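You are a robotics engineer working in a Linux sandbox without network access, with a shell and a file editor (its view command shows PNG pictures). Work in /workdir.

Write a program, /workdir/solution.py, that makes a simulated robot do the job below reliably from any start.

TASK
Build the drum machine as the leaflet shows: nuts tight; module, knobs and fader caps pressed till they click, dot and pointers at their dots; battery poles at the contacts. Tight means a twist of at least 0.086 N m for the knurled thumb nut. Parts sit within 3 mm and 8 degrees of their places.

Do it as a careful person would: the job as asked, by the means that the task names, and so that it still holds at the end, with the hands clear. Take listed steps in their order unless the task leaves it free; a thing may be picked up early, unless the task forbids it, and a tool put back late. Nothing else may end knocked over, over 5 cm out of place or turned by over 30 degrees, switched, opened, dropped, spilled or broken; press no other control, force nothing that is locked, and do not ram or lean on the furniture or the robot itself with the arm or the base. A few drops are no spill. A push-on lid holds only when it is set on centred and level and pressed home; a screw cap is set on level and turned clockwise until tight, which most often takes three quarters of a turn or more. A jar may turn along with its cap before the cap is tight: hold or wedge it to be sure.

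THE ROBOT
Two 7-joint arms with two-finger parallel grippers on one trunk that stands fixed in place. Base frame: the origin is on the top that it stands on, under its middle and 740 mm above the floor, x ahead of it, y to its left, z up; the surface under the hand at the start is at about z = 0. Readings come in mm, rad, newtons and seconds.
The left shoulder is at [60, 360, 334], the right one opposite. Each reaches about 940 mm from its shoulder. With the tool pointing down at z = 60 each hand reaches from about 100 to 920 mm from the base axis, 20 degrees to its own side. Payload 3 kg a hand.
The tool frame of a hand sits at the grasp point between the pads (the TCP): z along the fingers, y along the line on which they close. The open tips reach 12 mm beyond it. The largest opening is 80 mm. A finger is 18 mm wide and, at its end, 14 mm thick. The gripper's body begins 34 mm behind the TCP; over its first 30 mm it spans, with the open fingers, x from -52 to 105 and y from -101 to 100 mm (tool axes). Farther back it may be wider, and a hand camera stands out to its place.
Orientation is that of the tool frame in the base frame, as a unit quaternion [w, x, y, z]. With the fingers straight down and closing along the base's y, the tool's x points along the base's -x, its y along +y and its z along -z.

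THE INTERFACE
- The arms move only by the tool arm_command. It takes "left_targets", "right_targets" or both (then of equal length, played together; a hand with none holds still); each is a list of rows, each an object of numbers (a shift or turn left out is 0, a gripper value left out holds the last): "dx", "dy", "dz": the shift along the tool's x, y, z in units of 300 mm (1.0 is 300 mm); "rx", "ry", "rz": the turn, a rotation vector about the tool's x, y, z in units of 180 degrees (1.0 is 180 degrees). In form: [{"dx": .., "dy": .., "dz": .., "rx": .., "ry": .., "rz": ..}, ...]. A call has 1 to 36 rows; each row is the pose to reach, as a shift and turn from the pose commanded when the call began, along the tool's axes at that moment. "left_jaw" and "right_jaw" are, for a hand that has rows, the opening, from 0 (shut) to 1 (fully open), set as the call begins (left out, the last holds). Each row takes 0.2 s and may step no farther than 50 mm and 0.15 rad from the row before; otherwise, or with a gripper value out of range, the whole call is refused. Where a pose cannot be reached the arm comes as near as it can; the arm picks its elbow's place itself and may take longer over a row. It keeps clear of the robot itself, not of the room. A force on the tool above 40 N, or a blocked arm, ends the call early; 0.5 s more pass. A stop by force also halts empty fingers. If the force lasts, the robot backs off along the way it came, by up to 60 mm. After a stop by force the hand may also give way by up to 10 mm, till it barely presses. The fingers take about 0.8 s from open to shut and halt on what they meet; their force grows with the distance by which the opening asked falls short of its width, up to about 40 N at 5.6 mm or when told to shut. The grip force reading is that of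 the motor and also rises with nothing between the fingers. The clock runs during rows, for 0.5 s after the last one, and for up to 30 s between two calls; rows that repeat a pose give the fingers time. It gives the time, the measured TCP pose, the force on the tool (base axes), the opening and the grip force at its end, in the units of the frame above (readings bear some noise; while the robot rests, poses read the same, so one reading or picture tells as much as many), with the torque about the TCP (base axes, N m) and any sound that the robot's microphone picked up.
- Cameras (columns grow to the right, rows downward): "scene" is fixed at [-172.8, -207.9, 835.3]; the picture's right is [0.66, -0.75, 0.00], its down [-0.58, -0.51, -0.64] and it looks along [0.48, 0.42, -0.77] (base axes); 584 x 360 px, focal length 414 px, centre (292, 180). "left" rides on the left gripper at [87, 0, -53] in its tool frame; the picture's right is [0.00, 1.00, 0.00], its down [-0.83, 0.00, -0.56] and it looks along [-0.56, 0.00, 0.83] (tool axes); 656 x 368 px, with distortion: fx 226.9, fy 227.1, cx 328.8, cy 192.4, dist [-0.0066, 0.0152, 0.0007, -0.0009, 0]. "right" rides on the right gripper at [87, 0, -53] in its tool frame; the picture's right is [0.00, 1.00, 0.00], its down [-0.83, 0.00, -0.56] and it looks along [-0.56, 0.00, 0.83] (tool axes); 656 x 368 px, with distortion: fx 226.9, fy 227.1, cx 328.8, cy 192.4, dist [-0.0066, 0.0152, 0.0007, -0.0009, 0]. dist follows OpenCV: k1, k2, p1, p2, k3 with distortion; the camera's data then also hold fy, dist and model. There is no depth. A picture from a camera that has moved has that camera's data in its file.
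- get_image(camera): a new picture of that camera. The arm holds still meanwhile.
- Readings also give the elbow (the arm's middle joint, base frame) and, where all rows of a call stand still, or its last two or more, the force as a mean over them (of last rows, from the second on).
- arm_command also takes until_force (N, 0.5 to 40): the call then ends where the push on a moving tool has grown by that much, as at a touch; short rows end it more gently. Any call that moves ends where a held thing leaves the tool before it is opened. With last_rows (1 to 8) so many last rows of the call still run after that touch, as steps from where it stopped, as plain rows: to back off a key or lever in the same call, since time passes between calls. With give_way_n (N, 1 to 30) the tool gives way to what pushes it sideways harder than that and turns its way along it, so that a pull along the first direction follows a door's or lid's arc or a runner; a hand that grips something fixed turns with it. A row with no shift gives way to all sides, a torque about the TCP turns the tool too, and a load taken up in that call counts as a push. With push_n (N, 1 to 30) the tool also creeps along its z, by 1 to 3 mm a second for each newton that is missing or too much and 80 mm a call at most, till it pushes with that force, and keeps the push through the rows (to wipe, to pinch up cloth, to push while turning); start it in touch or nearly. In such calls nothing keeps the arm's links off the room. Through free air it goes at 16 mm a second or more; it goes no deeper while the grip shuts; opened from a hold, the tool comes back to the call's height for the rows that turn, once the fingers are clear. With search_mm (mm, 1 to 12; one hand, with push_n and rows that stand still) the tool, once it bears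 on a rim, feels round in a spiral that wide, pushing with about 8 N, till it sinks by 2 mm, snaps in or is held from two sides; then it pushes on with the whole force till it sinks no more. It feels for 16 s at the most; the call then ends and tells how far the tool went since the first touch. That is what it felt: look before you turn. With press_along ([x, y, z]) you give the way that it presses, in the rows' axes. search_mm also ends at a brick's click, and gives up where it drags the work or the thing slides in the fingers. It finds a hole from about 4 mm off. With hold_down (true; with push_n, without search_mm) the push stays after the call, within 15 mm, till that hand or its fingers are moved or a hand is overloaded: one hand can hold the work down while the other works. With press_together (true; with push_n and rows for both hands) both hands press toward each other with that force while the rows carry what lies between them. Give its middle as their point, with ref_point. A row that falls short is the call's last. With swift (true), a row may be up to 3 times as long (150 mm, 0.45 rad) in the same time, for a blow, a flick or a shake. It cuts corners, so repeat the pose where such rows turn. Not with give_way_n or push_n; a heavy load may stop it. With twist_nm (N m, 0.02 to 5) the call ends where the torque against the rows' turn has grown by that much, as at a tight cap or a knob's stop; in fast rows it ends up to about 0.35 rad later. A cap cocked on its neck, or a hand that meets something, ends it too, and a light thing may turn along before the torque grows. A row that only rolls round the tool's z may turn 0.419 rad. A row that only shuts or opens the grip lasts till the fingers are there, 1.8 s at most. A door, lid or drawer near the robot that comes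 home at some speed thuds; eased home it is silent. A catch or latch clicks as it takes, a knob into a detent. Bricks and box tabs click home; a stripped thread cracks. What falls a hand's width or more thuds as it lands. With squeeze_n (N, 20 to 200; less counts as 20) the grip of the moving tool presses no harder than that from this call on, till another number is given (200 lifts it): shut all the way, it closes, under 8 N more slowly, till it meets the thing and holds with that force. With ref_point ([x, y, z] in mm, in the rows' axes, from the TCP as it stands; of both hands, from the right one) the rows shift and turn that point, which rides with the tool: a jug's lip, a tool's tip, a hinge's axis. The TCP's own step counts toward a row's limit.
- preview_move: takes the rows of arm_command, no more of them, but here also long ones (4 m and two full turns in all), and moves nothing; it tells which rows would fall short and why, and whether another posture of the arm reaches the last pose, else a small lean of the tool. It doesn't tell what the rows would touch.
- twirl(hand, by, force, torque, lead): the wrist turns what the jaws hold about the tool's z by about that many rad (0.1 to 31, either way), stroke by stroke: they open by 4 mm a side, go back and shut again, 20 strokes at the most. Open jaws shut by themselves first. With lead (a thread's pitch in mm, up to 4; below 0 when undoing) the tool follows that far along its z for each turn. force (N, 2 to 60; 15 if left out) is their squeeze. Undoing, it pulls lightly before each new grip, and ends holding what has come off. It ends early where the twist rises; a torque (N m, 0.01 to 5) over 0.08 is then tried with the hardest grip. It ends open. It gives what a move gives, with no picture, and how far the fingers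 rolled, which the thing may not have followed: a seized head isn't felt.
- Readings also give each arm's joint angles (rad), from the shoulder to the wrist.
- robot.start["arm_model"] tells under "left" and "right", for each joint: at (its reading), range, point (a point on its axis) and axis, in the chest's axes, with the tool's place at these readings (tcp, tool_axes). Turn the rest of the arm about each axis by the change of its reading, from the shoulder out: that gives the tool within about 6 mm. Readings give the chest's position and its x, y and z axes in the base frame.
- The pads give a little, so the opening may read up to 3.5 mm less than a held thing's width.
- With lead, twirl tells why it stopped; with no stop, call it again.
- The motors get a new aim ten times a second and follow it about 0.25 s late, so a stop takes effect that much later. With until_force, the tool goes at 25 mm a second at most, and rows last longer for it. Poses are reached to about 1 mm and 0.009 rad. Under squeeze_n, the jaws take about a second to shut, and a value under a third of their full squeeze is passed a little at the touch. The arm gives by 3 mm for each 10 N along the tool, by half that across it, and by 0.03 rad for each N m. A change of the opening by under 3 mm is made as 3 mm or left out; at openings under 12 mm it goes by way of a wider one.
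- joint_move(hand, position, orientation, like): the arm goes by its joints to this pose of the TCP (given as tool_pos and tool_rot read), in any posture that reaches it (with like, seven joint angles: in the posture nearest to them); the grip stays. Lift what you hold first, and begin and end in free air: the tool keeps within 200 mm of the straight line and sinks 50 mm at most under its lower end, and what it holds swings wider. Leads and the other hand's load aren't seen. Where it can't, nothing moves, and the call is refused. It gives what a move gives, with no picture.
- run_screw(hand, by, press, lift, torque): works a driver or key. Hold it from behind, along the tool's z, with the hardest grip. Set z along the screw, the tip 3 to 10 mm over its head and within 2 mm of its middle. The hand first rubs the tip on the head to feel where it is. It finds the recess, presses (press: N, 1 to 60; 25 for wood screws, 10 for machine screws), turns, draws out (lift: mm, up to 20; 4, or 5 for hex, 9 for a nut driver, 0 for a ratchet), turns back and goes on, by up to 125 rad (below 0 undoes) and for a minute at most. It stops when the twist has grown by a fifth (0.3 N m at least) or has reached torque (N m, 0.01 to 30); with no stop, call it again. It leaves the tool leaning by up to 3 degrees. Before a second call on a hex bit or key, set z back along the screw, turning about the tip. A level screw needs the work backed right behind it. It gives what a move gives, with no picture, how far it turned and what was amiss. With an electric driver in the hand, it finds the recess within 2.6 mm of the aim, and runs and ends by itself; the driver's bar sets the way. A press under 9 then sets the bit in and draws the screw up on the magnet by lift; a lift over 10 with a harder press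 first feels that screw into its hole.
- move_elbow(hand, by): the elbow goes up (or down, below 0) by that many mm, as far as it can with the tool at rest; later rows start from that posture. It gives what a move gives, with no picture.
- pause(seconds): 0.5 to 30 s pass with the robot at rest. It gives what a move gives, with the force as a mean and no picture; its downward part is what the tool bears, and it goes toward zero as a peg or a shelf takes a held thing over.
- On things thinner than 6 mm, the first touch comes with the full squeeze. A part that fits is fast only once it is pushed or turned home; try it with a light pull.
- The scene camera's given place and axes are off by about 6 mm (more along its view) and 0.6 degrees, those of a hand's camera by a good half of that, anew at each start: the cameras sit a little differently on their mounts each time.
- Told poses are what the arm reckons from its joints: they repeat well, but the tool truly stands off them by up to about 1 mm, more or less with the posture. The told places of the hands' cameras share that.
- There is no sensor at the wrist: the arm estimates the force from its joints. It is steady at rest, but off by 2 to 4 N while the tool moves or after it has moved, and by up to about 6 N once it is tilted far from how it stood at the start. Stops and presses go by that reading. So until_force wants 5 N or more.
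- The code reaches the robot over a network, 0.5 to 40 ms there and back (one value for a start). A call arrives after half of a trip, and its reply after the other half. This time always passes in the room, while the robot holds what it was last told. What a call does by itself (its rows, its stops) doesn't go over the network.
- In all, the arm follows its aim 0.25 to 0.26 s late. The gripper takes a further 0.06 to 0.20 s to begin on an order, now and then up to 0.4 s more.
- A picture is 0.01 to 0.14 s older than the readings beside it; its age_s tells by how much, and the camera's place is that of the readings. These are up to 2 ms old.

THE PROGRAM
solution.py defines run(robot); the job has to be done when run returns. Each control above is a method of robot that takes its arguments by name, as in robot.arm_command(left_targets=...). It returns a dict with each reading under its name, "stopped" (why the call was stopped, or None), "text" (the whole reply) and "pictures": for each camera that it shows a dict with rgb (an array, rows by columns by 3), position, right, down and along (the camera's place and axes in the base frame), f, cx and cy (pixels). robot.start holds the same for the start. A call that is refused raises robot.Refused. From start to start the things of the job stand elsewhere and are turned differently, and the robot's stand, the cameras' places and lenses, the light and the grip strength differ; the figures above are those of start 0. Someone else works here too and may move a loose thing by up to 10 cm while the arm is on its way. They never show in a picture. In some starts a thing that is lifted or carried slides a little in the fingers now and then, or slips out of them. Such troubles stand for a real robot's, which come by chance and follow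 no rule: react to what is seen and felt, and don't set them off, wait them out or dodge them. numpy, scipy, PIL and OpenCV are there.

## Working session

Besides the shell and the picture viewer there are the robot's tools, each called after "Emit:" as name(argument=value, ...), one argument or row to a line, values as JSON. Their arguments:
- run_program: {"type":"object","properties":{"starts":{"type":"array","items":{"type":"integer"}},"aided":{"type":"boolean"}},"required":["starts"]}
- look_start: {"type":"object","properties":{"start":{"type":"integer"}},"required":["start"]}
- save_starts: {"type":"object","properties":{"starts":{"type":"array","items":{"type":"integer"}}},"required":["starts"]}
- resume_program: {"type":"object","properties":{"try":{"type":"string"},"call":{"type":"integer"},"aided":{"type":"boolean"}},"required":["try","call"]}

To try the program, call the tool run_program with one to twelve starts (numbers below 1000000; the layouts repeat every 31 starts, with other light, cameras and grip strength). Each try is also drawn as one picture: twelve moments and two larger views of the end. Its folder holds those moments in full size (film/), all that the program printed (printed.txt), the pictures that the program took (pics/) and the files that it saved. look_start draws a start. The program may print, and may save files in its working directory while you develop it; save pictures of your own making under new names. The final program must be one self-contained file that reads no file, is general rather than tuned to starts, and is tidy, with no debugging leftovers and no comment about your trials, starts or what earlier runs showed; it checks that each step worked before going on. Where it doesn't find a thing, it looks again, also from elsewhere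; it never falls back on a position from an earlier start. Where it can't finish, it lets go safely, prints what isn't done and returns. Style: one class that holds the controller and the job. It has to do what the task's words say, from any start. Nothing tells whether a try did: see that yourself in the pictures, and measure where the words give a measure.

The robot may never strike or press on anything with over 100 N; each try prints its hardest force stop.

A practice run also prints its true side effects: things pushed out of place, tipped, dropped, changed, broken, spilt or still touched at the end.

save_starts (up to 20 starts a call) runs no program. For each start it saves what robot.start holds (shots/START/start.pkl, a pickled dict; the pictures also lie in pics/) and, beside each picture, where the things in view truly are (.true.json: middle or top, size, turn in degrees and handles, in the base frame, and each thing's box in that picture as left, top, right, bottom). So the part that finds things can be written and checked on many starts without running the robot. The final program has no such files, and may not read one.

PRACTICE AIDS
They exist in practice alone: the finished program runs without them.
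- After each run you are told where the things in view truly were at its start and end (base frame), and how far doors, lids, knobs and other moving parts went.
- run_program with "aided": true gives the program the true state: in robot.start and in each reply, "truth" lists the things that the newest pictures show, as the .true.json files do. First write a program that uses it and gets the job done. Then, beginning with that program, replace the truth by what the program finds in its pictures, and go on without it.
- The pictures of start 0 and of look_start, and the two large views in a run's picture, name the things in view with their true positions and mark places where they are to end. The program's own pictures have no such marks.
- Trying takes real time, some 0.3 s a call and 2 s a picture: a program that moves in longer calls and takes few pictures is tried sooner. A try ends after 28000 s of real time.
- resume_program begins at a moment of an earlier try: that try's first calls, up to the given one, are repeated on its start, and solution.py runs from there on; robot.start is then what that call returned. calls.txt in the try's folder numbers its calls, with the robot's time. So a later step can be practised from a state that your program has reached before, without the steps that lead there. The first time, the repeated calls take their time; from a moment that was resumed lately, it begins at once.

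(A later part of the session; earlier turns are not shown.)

```bash
cd /workdir; ls; md5sum solution.py tmp/final_v1.py; cat build.sh; cat lg.sh; ./lg.sh 053 357 | grep "RELENT\|HOVER\|TROUBLE\|meet" | head -80
```

```text
__pycache__
build.sh
dev
dg.sh
lg.sh
pics
runs
shots
sm.sh
solution.py
src
start0
tmp
6437cbce6ddcea3f1fd18a0e88dfdfa7  solution.py
e7a354d54add317d2bd1f5cb70aac7c7  tmp/final_v1.py
#!/bin/bash
# ./build.sh            -> final solution.py ; ./build.sh dev/x.py -> practice build with logging
cd /workdir
if [ -z "$1" ]; then cat src/[0-9]*.py > solution.py; else cat src/[0-9]*.py dev/base.py "$@" > solution.py; fi
cat src/[0-9]*.py > tmp/core.py
python3 -m py_compile solution.py && wc -l solution.py
#!/bin/bash
# ./lg.sh RUN START : a run's log without joints/torques
d=$(ls -d /workdir/runs/$1_start${2:-*} | tail -1); echo $d
sed -E "s/ q\[[^]]*\]//; s/ T\[[^]]*\]//; s/'(left|right)_targets': /n/; s/'(left|right)_jaw'/jaw/; s/arm_c //; s/ r[0-9]+\.[0-9]//; s/; the commanded pose is now the measured one//g; s/'until_force'/uf/; s/ t0\.[0-4]//; s/ +/ /g; s/stopped: [^|]*//; s/\[ /[/g; s/the force on the tool changed by as much as was asked[^|]*/TOUCH /; s/ \(the readings are from after the stop\)//; s/ *stops so far: [^|]*//" $d/log.txt
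RELENT 16.0 2.0 0
 #60 l {n1} -> [262.8 -382.8 116.3] y141.9 F[-0.2, -1.7, 1.3] w80.0 g0.1 t108 left hand out of reach, approached as far as the arm can: row 1 (row 1: the arm would meet the other arm; short by 20.0 mm and 0.122 rad) | head pan, tilt: [-0.028, 1.133]
 #61 l {n4} -> [262.7 -382.8 116.4] y141.9 F[-0.2, -1.5, 1.4] w80.0 g0.1 t109 left hand out of reach, approached as far as the arm can: row 1 (row 1: the arm would meet the other arm; short by 29.0 mm and 0.017 rad) | head pan, tilt: [-0.028, 1.133]
 #62 l {n3} -> [262.7 -382.8 116.3] y141.9 F[-0.1, -1.7, 1.3] w80.0 g0.0 t111 left hand out of reach, approached as far as the arm can: row 1 (row 1: the arm would meet the other arm; short by 10.0 mm and 0.122 rad) | head pan, tilt: [-0.028, 1.133]
 #68 l {n3} -> [285.9 -375.7 183.8] y32.4 t1.2 F[1.4, 0.8, -0.3] w80.0 g0.0 t122 left hand out of reach, approached as far as the arm can: row 1 (row 1: the arm would meet the other arm; short by 27.0 mm and 0.07 rad) | head pan, tilt: [-0.028, 1.133]
 #74 l {n8} -> [268.8 -384.1 158.2] y-104.5 F[0.4, -1.0, 0.5] w80.0 g0.0 t131 left hand out of reach, approached as far as the arm can: row 5 (row 5: the arm would meet the other arm; short by 12.0 mm and 0.122 rad) | head pan, tilt: [-0.028, 1.133]
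TROUBLE attempt neither hand can bring the nut to its seat @ ['_fetch']
RELENT 32.0 4.0 6
TROUBLE attempt neither hand can bring the nut to its seat @ ['_fetch']
RELENT 28.0 6.0 6
TROUBLE attempt neither hand can bring the nut to its seat @ ['_fetch']
RELENT 24.0 6 6
TROUBLE attempt neither hand can bring the nut to its seat @ ['_fetch']
RELENT 20.0 6 6
TROUBLE attempt neither hand can bring the nut to its seat @ ['_fetch']
RELENT 16.0 6 6
TROUBLE attempt neither hand can bring the nut to its seat @ ['_fetch']
RELENT 12.0 6 6
TROUBLE attempt neither hand can bring the nut to its seat @ ['_fetch']
 HOVER left [182.4 -398.77 0. ] y-0.0 grip [0.1 0. 19.42] y180.0 t27.0 w 29 cost 13.5
 HOVERED False 12.0 6 [182.58 -398.41 0. ] True
 HOVER left [182.58 -398.41 0. ] y-0.0 grip [4.1 0. 17.28] y180.0 t20.0 w 29 cost 13.0
 HOVERED True 12.0 6 [182.75 -398.81 0. ] True
TROUBLE attempt the left hand did not arrive: stopped in row 2 (left hand): the arm was blocked (arm near the other arm) @ ['_fetch', '_pick_up', '_pick_up', '_grasp', '_grasp', '_expect_at']
 HOVER right [182.75 -398.81 0. ] y-0.0 grip [4.1 0. 17.28] y180.0 t20.0 w 29 cost 25.2
 HOVERED True 12.0 6 [182.29 -398.81 0. ] True
 #227 r {uf: 12, n4, jaw: 29.1} -> [191.1 -399. 31.8] y-179.9 t20.0 F[2.3, -0.8, 1.0] w29.1 g0.1 t408 right hand out of reach, approached as far as the arm can: row 3 (row 3: the arm would meet the robot's body; short by 16.0 mm and 0.0 rad) | head pan, tilt: [-0.028, 1.133] |
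TROUBLE attempt the right hand did not arrive: it fell short @ ['_fetch', '_pick_up', '_pick_up', '_grasp', '_grasp', '_expect_at']
RELENT 12.0 6 8
TROUBLE attempt neither hand can bring the nut to its seat @ ['_fetch']
RELENT 20.0 6 0
 #260 l {n2} -> [284.4 -386.8 137.8] y141.2 t2.3 F[0.3, -0.5, 1.2] w28.8 g0.1 t471 left hand out of reach, approached as far as the arm can: row 1 (row 1: the arm would meet the other arm; short by 27.0 mm and 0.07 rad) | head pan, tilt: [-0.028, 1.133] |
 #261 l {n3} -> [272.5 -385.7 125. ] y144.5 t2.4 F[0.8, -0.9, 1.4] w28.8 g0.0 t473 left hand out of reach, approached as far as the arm can: row 1 (row 1: the arm would meet the other arm; short by 9.0 mm and 0.035 rad) | head pan, tilt: [-0.028, 1.133] |
 #262 l {n7} -> [272.5 -385.7 125.2] y144.4 t2.5 F[1.1, -1.0, 1.4] w28.8 g0.2 t474 left hand out of reach, approached as far as the arm can: row 1 (row 1: the arm would meet the other arm; short by 13.0 mm and 0.122 rad) | head pan, tilt: [-0.028, 1.133] |
 #268 l {n2} -> [285.5 -375.5 183.5] y32.0 t1.3 F[-0.9, -0.6, 0.3] w28.8 g0.1 t485 left hand out of reach, approached as far as the arm can: row 1 (row 1: the arm would meet the other arm; short by 39.0 mm and 0.122 rad) | head pan, tilt: [-0.028, 1.133] |
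 #274 l {n8} -> [268.7 -385.6 153.4] y-108.1 t0.6 F[0.6, -0.2, 0.4] w28.8 g0.1 t494 left hand out of reach, approached as far as the arm can: row 5 (row 5: the arm would meet the other arm; short by 6.0 mm and 0.07 rad) | head pan, tilt: [-0.028, 1.133] |
TROUBLE attempt neither hand can bring the nut to its seat @ ['_fetch']
RELENT 36.0 6 5
TROUBLE attempt no camera can get close enough @ ['_fetch', '_look_closer', '_circle']
RELENT 32.0 6 5
TROUBLE attempt neither hand can bring the nut to its seat @ ['_fetch']
RELENT 28.0 6 5
TROUBLE attempt neither hand can bring the nut to its seat @ ['_fetch']
RELENT 24.0 6 5
TROUBLE attempt neither hand can bring the nut to its seat @ ['_fetch']
RELENT 20.0 6 5
TROUBLE attempt neither hand can bring the nut to its seat @ ['_fetch']
RELENT 16.0 6 5
TROUBLE attempt neither hand can bring the nut to its seat @ ['_fetch']
RELENT 12.0 6 5
TROUBLE attempt neither hand can bring the nut to its seat @ ['_fetch']
 HOVER left [182.39 -398.91 0. ] y-0.0 grip [0.1 0. 19.42] y180.0 t27.0 w 29 cost 13.4
 HOVERED False 12.0 6 [182.79 -398.61 0. ] True
 HOVER left [182.79 -398.61 0. ] y-0.0 grip [4.1 0. 17.28] y180.0 t20.0 w 29 cost 12.9
 HOVERED True 12.0 6 [183. -398.59 0. ] True
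 #482 l {uf: 12, n4, jaw: 29.1} -> [192. -398.1 30.1] y-179.8 t20.0 F[-0.3, -0.9, -0.5] w28.8 g0.1 t856 left hand out of reach, approached as far as the arm can: row 3 (row 3: the arm would meet the robot's body; short by 13.0 mm and 0.0 rad) | head pan, tilt: [-0.028, 1.133] |
TROUBLE attempt the left hand did not arrive: it fell short @ ['_fetch', '_pick_up', '_pick_up', '_grasp', '_grasp', '_expect_at']
RELENT 12.0 6 6
 #489 l {n7} -> [264.6 -380. 111.9] y111.9 t0.5 F[0.9, -0.2, 1.8] w33.9 g0.1 t869 left hand out of reach, approached as far as the arm can: row 5 (row 5: the arm would meet the other arm; short by 7.0 mm and 0.122 rad) | head pan, tilt: [-0.028, 1.133] |
 #490 l {n7} -> [264.7 -380. 112. ] y112.0 t0.5 F[1.0, -0.3, 1.8] w33.9 g0.0 t870 left hand out of reach, approached as far as the arm can: row 1 (row 1: the arm would meet the other arm; short by 21.0 mm and 0.122 rad) | head pan, tilt: [-0.028, 1.133] |
TROUBLE attempt neither hand can bring the nut to its seat @ ['_fetch']
RELENT 16.0 6 8
TROUBLE attempt neither hand can bring the nut to its seat @ ['_fetch']
RELENT 12.0 6 8
TROUBLE attempt neither hand can bring the nut to its seat @ ['_fetch']
 HOVER right [182.85 -398.26 0. ] y-0.0 grip [4.1 0. 17.28] y180.0 t20.0 w 29 cost 24.9
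 HOVERED True 12.0 6 [182.7 -398.48 0. ] True
 #578 r {uf: 12, n4, jaw: 29.1} -> [191.7 -398.5 32. ] y179.9 t20.2 F[1.9, 0.5, 0.8] w29.1 g0.1 t1022 right hand out of reach, approached as far as the arm can: row 3 (row 3: the arm would meet the robot's body; short by 15.0 mm and 0.0 rad) | head pan, tilt: [-0.028, 1.133] |
TROUBLE attempt the right hand did not arrive: it fell short @ ['_fetch', '_pick_up', '_pick_up', '_grasp', '_grasp', '_expect_at']
RELENT 12.0 6 9
TROUBLE attempt neither hand can bring the nut to its seat @ ['_fetch']
RELENT 20.0 6 0
 #614 l {n2} -> [274.3 -390.8 131.2] y139.3 t1.7 F[-0.8, -0.4, -1.5] w33.9 g0.0 t1092 left hand out of reach, approached as far as the arm can: row 2 (row 2: the arm would meet the other arm; short by 28.0 mm and 0.07 rad) | head pan, tilt: [-0.028, 1.133] |
 #615 l {n1} -> [274. -390.5 130.4] y139.3 t1.7 F[-0.5, 0.2, 0.1] w33.9 g0.1 t1092 left hand out of reach, approached as far as the arm can: row 1 (row 1: the arm would meet the other arm; short by 20.0 mm and 0.105 rad) | head pan, tilt: [-0.028, 1.133] |
 #617 l {n9} -> [257.8 -404.6 209.7] y-45.0 F[0.3, -1.0, 0.0] w33.9 g0.0 t1100 left hand out of reach, approached as far as the arm can: row 6 (row 6: the arm would meet the other arm; short by 27.0 mm and 0.0 rad) | head pan, tilt: [-0.028, 1.133] |
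 #623 l {n4} -> [280.3 -373.4 106.3] y38.7 t2.8 F[0.6, -1.5, 1.9] w33.9 g0.0 t1109 left hand out of reach, approached as far as the arm can: row 4 (row 4: the arm would meet the other arm; short by 38.0 mm and 0.122 rad) | head pan, tilt: [-0.028, 1.133] |
 #628 l {n18} -> [261.9 -392.4 114. ] y-122.6 F[0.8, -1.0, 0.5] w33.9 g0.0 t1121 left hand out of reach, approached as far as the arm can: row 17 (row 17: the arm would meet the other arm; short by 4.0 mm and 0.07 rad) | head pan, tilt: [-0.028, 1.133] |
TROUBLE attempt neither hand can bring the nut to its seat @ ['_fetch']
RELENT 36.0 6 5
TROUBLE attempt no camera can get close enough @ ['_fetch', '_look_closer', '_circle']
```

```bash
cd /workdir; cat src/70_job.py; cat dev/e24.py
```

```text
    # ------------------------------------------------------------------ the job

    def _fetch(self, step):
        """Takes up a part for a step, in a grip that can bring it to its seat; gives the hand."""
        sort = self._sort(step)
        for _ in range(16):
            if all(part.doubts for part in self._of_sort(sort, self.loose)):
                self._search(sort)
            parts = self._of_sort(sort, self.loose)
            if not parts:
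                raise self.Trouble(f"no {step.colour} {step.kind} is to be seen")
            parts = [part for part in parts if part.doubts == min(other.doubts for other in parts)]
            strays = [part for part in parts if part.astray or self._aloft(part)]
            if strays:
                self._right(strays[0])
                continue
            seatings = {hand: self._seatings(hand, step) for hand in HANDS}
            if not any(seatings.values()):
                self._relent()
                raise self.Trouble(f"neither hand reaches the {step.kind}'s seat")
            plan = self._plan(parts, step, seatings)
            if not plan or plan.cost > FLIP:
                plan = self._cheapest([plan, self._relay_plan(parts, step, seatings)])
            if not plan:
                self._look_closer(parts)
                raise self.Trouble(f"neither hand can bring the {step.kind} to its seat")
            hand = plan.pick.hand
            if step.kind == "plate" and plan.spot is None and self.gauged != hand:
                self._review(hand)
                self.gauged = hand if self._gauge(plan.seating, step) else None
            elif self._hover(plan.pick):
                self._pick_up(plan.pick)
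                if plan.spot is None:
                    return hand
                held = self.held[hand]
                held.chances = 0
                self._set_down(hand, [plan.spot @ self._pose(yaw=turn)
                                      for turn in (0, self._yaw(plan.pick.grip @ held.pose))])
        raise self.Trouble(f"the {step.kind} is not where it is seen")

    def _gauge(self, seating, step):
        """Measures the case with an empty hand from over a seat; gives the picture if the hand is still over it."""
        view = self._view_from(seating)
        return self._track_case(view) and self._close_by(seating.hand, self._seat(step) @ seating.grip) and view

    def _review(self, hand):
        """After a mishap, makes sure that the parts which lie loose in the case are still in their seats."""
        steps = [step for step in self.done if self.shaken and not HANDLING[step.kind].push]
        for view in self._circle([hand], self.case.pose, 3) if steps else []:
            if self._track_case(view):
                steps = [step for step in steps if not self._sits(view, step)]
        self.shaken = False
        self.done = [step for step in self.done if step not in steps]
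        if steps:
            raise self.Trouble(f"the {steps[0].kind} is out of its seat")

    def _deliver(self, hand, step):
        """Brings the part in a hand over its seat; gives the tool's pose on the part as it is to sit.

        The plate hides the case from the camera, so for it the case has to be gauged beforehand.
        """
        held = self.held[hand]
        held.chances -= 1
        for _ in range(4):
            ready = held.chances >= 0 and (self.gauged == hand if step.kind == "plate" else not held.thing.astray)
            seating = ready and self._cheapest(self._seatings(hand, step))
            if not seating:
                self._put_aside(hand)
                raise self.Trouble(f"the {step.kind} has to be taken anew")
            turn = seating.grip @ held.pose
            view = self._view_from(seating)
            if step.kind != "pad":
                self._check_hold(view)
            grip = turn @ np.linalg.inv(held.pose)
            if step.kind == "plate" or self._track_case(view, self._hulls(step.kind, view.tool @ held.pose)):
                if self._close_by(hand, self._seat(step) @ grip):
                    return grip
        raise self.Trouble(f"the {step.kind} does not come over its seat")

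    def _regrip(self, step):
        """Takes hold again of a part that was left on its seat; gives the hand."""
        seating = self._cheapest(seating for hand in HANDS for seating in self._seatings(hand, step))
        view = seating and self._gauge(seating, step)
        if not view:
            self._relent()
            raise self.Trouble(f"no hand comes over the {step.kind}")
        pose = self._on_seat(view, step)
        if pose is None:
            self.placed, self.lost = None, SimpleNamespace(thing=step, hand=seating.hand)
            raise self.Trouble(f"the {step.kind} has left its seat")
        vars(seating).update(part=self._thing(*self._sort(step), pose),
                             opening=self._span(step.kind, seating.grip) + HANDLING[step.kind].free)
        self._grasp(seating)
        return seating.hand

    def _relent(self):
        """Lets the hands come closer to things, and in the end try again what has failed."""
        self.leeway = min(self.leeway + 2, 6)
        self.berth -= 4
        if self.berth < ROBOT_GAP - 8:
            self.berth, self.barred = ROBOT_GAP, []

    def _misgive(self, reason):
        """Has a part's last work done again; if that changes nothing, says so and leaves it be."""
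        self.misgivings += 1
        if self.misgivings <= 2:
            raise self.Trouble(reason)
        print(f"Not sure: {reason}.")

    def _sits(self, view, step):
        pose = self._on_seat(view, step)
        miss = np.full(6, np.inf) if pose is None else self._between(self._seat(step), pose)
        return np.linalg.norm(miss[:3]) < 4 and abs(miss[5]) < 8

    def _verify(self, hand, step):
        """Checks in a picture, and if that leaves doubt from other sides, that a step's part sits as it should."""
        def shown(view):
            return (step.kind == "plate" or self._track_case(view)) and self._sits(view, step)

        if (not shown(self._snap(hand))
                and not all(map(shown, self._circle([hand], self._pose(*self._seat(step)[:2, 3]), 2)))):
            self._misgive(f"the {step.kind} does not sit right")

    def _arrange(self):
        """Puts those pads first that a hand can hardly set in without a finger on the next seat in the row."""
        def rank(step):
            costs = [seating.cost for hand in HANDS if step.kind == "pad" for seating in self._seatings(hand, step)
                     if abs(seating.grip[0, 1]) < 0.5]
            return list(HANDLING).index(step.kind), -max(min(costs, default=np.inf), FLIP / 2)

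        self.steps.sort(key=rank)

    def _undone(self):
        return [step for step in self.steps if step not in self.done]

    def _attempt(self):
        """Does what is left of the next step.

        A nut looks the same from both ends; if it has only spun on its stud, it is on its head.
        """
        step = self._undone()[0]
        way = HANDLING[step.kind]
        hand = next((hand for hand in HANDS if self.held[hand]), None)
        if self.placed:
            hand = self._regrip(step)
            part = self.held[hand].thing
            part.inverted = step.kind == "nut" and self.run > 2 * FREE_RUN
            part.astray |= part.inverted
            if part.inverted or not way.push and step.kind != "nut":
                self.placed = None
                self._draw_up(hand)
        if not self.placed:
            hand = hand or self._fetch(step)
            self._insert(hand, step, self._deliver(hand, step))
            self.placed = step
        if step.kind == "knob" and not self.clicked:
            self._point(hand)
        if way.push:
            self._press(hand, step)
        if step.kind == "nut":
            with self._trying(hand, self._raised(self.aim[hand], CARRY_HEIGHT - way.rest)):
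                self._screw(hand, step)
        self._let_go(hand, way.free)
        self._verify(hand, step)
        self.done.append(step)

    def _recover(self):
        """Gets the hands up and free after some trouble, and looks for what has slipped out of them."""
        self.gauged = None
        for hand in HANDS:
            if self._tool(hand)[2, 3] < CARRY_HEIGHT and (self.placed or not self.held[hand]):
                self.aim[hand] = self._tool(hand)
                self._let_go(hand, 5.0)
            self._draw_up(hand)
            with suppress(self.Trouble):
                self._back_off(hand)
        lost, self.lost = self.lost, None
        if lost and not self.placed:
            self._search(self._sort(lost.thing), [(lost.hand, *self._tool(lost.hand)[:2, 3], 300.0)])

    def _complete(self, action):
        """Tries something till it works, and recovers in between. A fit that breaks down counts as trouble."""
        for attempt in range(ATTEMPTS):
            try:
                if attempt:
                    self._recover()
                return action()
            except (self.Trouble, ValueError, cv2.error):
                if attempt == ATTEMPTS - 1:
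                    raise

    def _withdraw(self):
        """Sets down what is still held and takes the hands up and away."""
        for hand in HANDS:
            if self.held[hand] and self.placed:
                self._let_go(hand, 5.0)
            self._draw_up(hand)
            if self.held[hand]:
                self._put_aside(hand)
            if self.case:
                self._park(hand, self.case.pose[:3, 3])

    def build(self):
        """Does the whole job, or as much of it as it can."""
        try:
            self._complete(self._survey)
            self._arrange()
            while self._undone():
                self._complete(self._attempt)
                self.barred, self.leeway, self.berth = [], 0.0, ROBOT_GAP
                self.placed, self.misgivings = None, 0
        except Exception as trouble:
            print(f"Stopped: {trouble}.")
            print("Not done:", ", ".join(f"{step.colour} {step.kind}" for step in self._undone()))
        try:
            self._withdraw()
        except self.Trouble as trouble:
            print(f"The hands could not be taken away: {trouble}.")


class H(E):
    """Only the nut that stands closest to a base is fetched."""

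    def build(self):
        self._complete(self._survey)
        nut = min((p for p in self.loose if p.kind == 'nut'), key=lambda p: np.linalg.norm(p.pose[:2, 3] - [60, -360]))
        self.steps = [STEPS[12]]
        self._complete(self._attempt)

    def _of_sort(self, sort, things):
        found = super()._of_sort(sort, things)
        if sort[0] == 'nut' and things is self.loose:
            found = [p for p in found if np.linalg.norm(p.pose[:2, 3] - [183, -398]) < 40]
        return found

    def _relent(self):
        super()._relent(); self.log('RELENT', self.berth, self.leeway, len(self.barred))

    def _hover(self, pick):
        r = super()._hover(pick)
        self.log('  HOVERED', r, self.berth, self.leeway, pick.part.pose[:3, 3], self._close_by(pick.hand, pick.part.pose @ pick.grip))
        return r

    def _set_down(self, hand, spots):
        super()._set_down(hand, spots)
        self.log('SET DOWN'); self._withdraw()
        raise RuntimeError('relayed')


JOB = H
```

```bash
cd /workdir; for s in 1008 388 419; do ./lg.sh 053 $s | grep "RELENT\|HOVER\|TROUBLE\|meet\|SET DOWN\|runs" | cut -c1-260; done; ls runs/053_start357/ runs/053_start357/film
```

```text
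/workdir/runs/053_start1008
RELENT 16.0 2.0 0
 #60 l {n1} -> [264.1 -383.4 117.1] y141.9 F[-0.2, 0.0, 0.0] w80.0 g0.0 t105 left hand out of reach, approached as far as the arm can: row 1 (row 1: the arm would meet the other arm; short by 19.0 mm and 0.122 rad)
 #61 l {n1} -> [263.9 -383.5 117.2] y141.9 F[-0.3, 0.0, 0.0] w80.0 g0.0 t106 left hand out of reach, approached as far as the arm can: row 1 (row 1: the arm would meet the other arm; short by 35.0 mm and 0.122 rad)
 #62 l {n11} -> [263.9 -383.5 117.1] y141.9 F[-0.2, 0.0, 0.0] w80.0 g0.1 t108 left hand out of reach, approached as far as the arm can: row 1 (row 1: the arm would meet the other arm; short by 9.0 mm and 0.14 rad)
 #65 l {n3} -> [305.5 -401. 150. ] y44.9 F[0.8, -0.8, -0.7] w80.0 g0.0 t116 left hand out of reach, approached as far as the arm can: row 1 (row 1: the arm would meet the other arm; short by 10.0 mm and 0.0 rad)
 #73 l {n16} -> [270.5 -390.7 148. ] y-105.7 F[0.3, -0.5, 0.8] w80.0 g0.0 t128 left hand out of reach, approached as far as the arm can: row 10 (row 10: the arm would meet the other arm; short by 5.0 mm and 0.07 rad)
TROUBLE attempt neither hand can bring the nut to its seat @ ['_fetch']
RELENT 32.0 4.0 5
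TROUBLE attempt neither hand can bring the nut to its seat @ ['_fetch']
RELENT 28.0 6.0 5
TROUBLE attempt neither hand can bring the nut to its seat @ ['_fetch']
RELENT 24.0 6 5
TROUBLE attempt neither hand can bring the nut to its seat @ ['_fetch']
RELENT 20.0 6 5
TROUBLE attempt neither hand can bring the nut to its seat @ ['_fetch']
RELENT 16.0 6 5
TROUBLE attempt neither hand can bring the nut to its seat @ ['_fetch']
 HOVER left [182.4 -398.74 0. ] y-0.0 grip [0.1 0. 19.42] y180.0 t27.0 w 29 cost 13.3
 HOVERED True 16.0 6 [182.01 -398.01 0. ] True
 #201 l {uf: 12, n4, jaw: 29.1} -> [183.4 -397.6 21.7] y-180.0 t27.1 F[0.5, 0.6, 0.2] w29.2 g0.1 t345 left hand out of reach, approached as far as the arm can: row 3 (row 3: the arm would meet the robot's body; short by 3.0 mm and 0.0 rad)
SET DOWN
/workdir/runs/053_start388
RELENT 16.0 2.0 0
 #59 l {n2} -> [269.9 -377.1 117.5] y144.6 F[-0.3, -0.6, 1.6] w79.9 g0.1 t103 left hand out of reach, approached as far as the arm can: row 1 (row 1: the arm would meet the other arm; short by 19.0 mm and 0.105 rad)
 #60 l {n2} -> [269.9 -377.1 117.6] y144.7 F[-0.2, -0.6, 1.6] w79.9 g0.0 t104 left hand out of reach, approached as far as the arm can: row 1 (row 1: the arm would meet the other arm; short by 12.0 mm and 0.105 rad)
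 #61 l {n5} -> [261.2 -374.8 117.2] y154.9 t0.7 F[1.6, 0.1, 1.8] w79.9 g0.0 t106 left hand out of reach, approached as far as the arm can: row 4 (row 4: the arm would meet the other arm; short by 3.0 mm and 0.105 rad)
 #62 l {n3} -> [261.2 -374.8 117.2] y154.9 t0.7 F[1.6, 0.1, 2.0] w79.9 g0.1 t108 left hand out of reach, approached as far as the arm can: row 1 (row 1: the arm would meet the other arm; short by 8.0 mm and 0.122 rad)
 #63 l {n3} -> [261.2 -374.8 117.2] y154.9 t0.7 F[1.6, 0.1, 2.0] w79.9 g0.0 t109 left hand out of reach, approached as far as the arm can: row 1 (row 1: the arm would meet the other arm; short by 20.0 mm and 0.105 rad)
TROUBLE attempt neither hand can bring the nut to its seat @ ['_fetch']
RELENT 32.0 4.0 5
TROUBLE attempt neither hand can bring the nut to its seat @ ['_fetch']
RELENT 28.0 6.0 5
TROUBLE attempt neither hand can bring the nut to its seat @ ['_fetch']
RELENT 24.0 6 5
TROUBLE attempt neither hand can bring the nut to its seat @ ['_fetch']
RELENT 20.0 6 5
TROUBLE attempt neither hand can bring the nut to its seat @ ['_fetch']
RELENT 16.0 6 5
TROUBLE attempt neither hand can bring the nut to its seat @ ['_fetch']
 HOVER left [183.06 -399.04 0. ] y-0.0 grip [2.45 -11.77 21.68] y-165.0 t20.0 w 51 cost 18.2
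 HOVERED True 16.0 6 [181.79 -398.65 0. ] True
SET DOWN
/workdir/runs/053_start419
RELENT 16.0 2.0 0
 #59 l {n2} -> [270.7 -375.6 117.4] y145.3 F[-0.1, 1.1, -1.7] w80.0 g0.1 t107 left hand out of reach, approached as far as the arm can: row 1 (row 1: the arm would meet the other arm; short by 21.0 mm and 0.122 rad)
 #60 l {n2} -> [261.8 -380.5 117.3] y154.0 F[-1.3, 0.5, -0.4] w80.0 g0.1 t108 left hand out of reach, approached as far as the arm can: row 2 (row 2: the arm would meet the other arm; short by 3.0 mm and 0.035 rad)
 #61 l {n3} -> [261.9 -380.5 117.1] y153.9 F[-1.3, 0.6, -0.4] w80.0 g0.1 t109 left hand out of reach, approached as far as the arm can: row 1 (row 1: the arm would meet the other arm; short by 13.0 mm and 0.14 rad)
 #65 l {n6} -> [268.6 -398.7 178.3] y-72.0 t0.6 F[-0.9, 1.7, 0.1] w80.0 g0.1 t118 left hand out of reach, approached as far as the arm can: row 3 (row 3: the arm would meet the other arm; short by 10.0 mm and 0.07 rad)
 #70 l {n4} -> [287.3 -360.4 120.1] y31.3 t7.0 F[-1.2, 1.5, 1.1] w80.0 g0.0 t126 left hand out of reach, approached as far as the arm can: row 4 (row 4: the arm would meet the other arm; short by 24.0 mm and 0.14 rad)
 #73 l {n17} -> [271. -388.9 155.3] y-106.5 F[-1.6, 0.8, 1.0] w80.0 g0.0 t135 left hand out of reach, approached as far as the arm can: row 11 (row 11: the arm would meet the other arm; short by 7.0 mm and 0.07 rad)
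TROUBLE attempt neither hand can bring the nut to its seat @ ['_fetch']
RELENT 36.0 4.0 5
TROUBLE attempt no camera can get close enough @ ['_fetch', '_look_closer', '_circle']
RELENT 32.0 6.0 5
TROUBLE attempt neither hand can bring the nut to its seat @ ['_fetch']
RELENT 28.0 6 5
TROUBLE attempt neither hand can bring the nut to its seat @ ['_fetch']
RELENT 24.0 6 5
TROUBLE attempt neither hand can bring the nut to its seat @ ['_fetch']
 HOVER right [182.16 -399.55 0. ] y-0.0 grip [20.48 13.46 19.63] y135.0 t20.0 w 75 cost 28.3
 HOVERED True 24.0 6 [182.52 -399.52 0. ] True
TROUBLE attempt the right hand did not arrive: stopped in row 3 (right hand): TOUCH 
RELENT 20.0 6 6
TROUBLE attempt neither hand can bring the nut to its seat @ ['_fetch']
RELENT 16.0 6 6
TROUBLE attempt neither hand can bring the nut to its seat @ ['_fetch']
 HOVER left [182.29 -399.29 0. ] y-0.0 grip [0.1 0. 19.42] y180.0 t27.0 w 29 cost 13.3
 HOVERED True 16.0 6 [181.66 -398.37 0. ] True
 #266 l {uf: 12, n4, jaw: 29.1} -> [183.9 -398.5 24. ] y179.9 t26.9 F[-2.3, 1.7, 0.9] w28.8 g0.0 t472 left hand out of reach, approached as far as the arm can: row 3 (row 3: the arm would meet the robot's body; short by 5.0 mm and 0.0 rad)
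SET DOWN
runs/053_start357/:
calls.txt
film
film.png
log.txt
meta.pkl
pics
printed.txt
solution.py
world.pkl

runs/053_start357/film:
00_0s.png
01_42s.png
02_108s.png
03_160s.png
04_227s.png
05_317s.png
06_491s.png
07_678s.png
08_841s.png
09_986s.png
10_1225s.png
11_1377s.png
```

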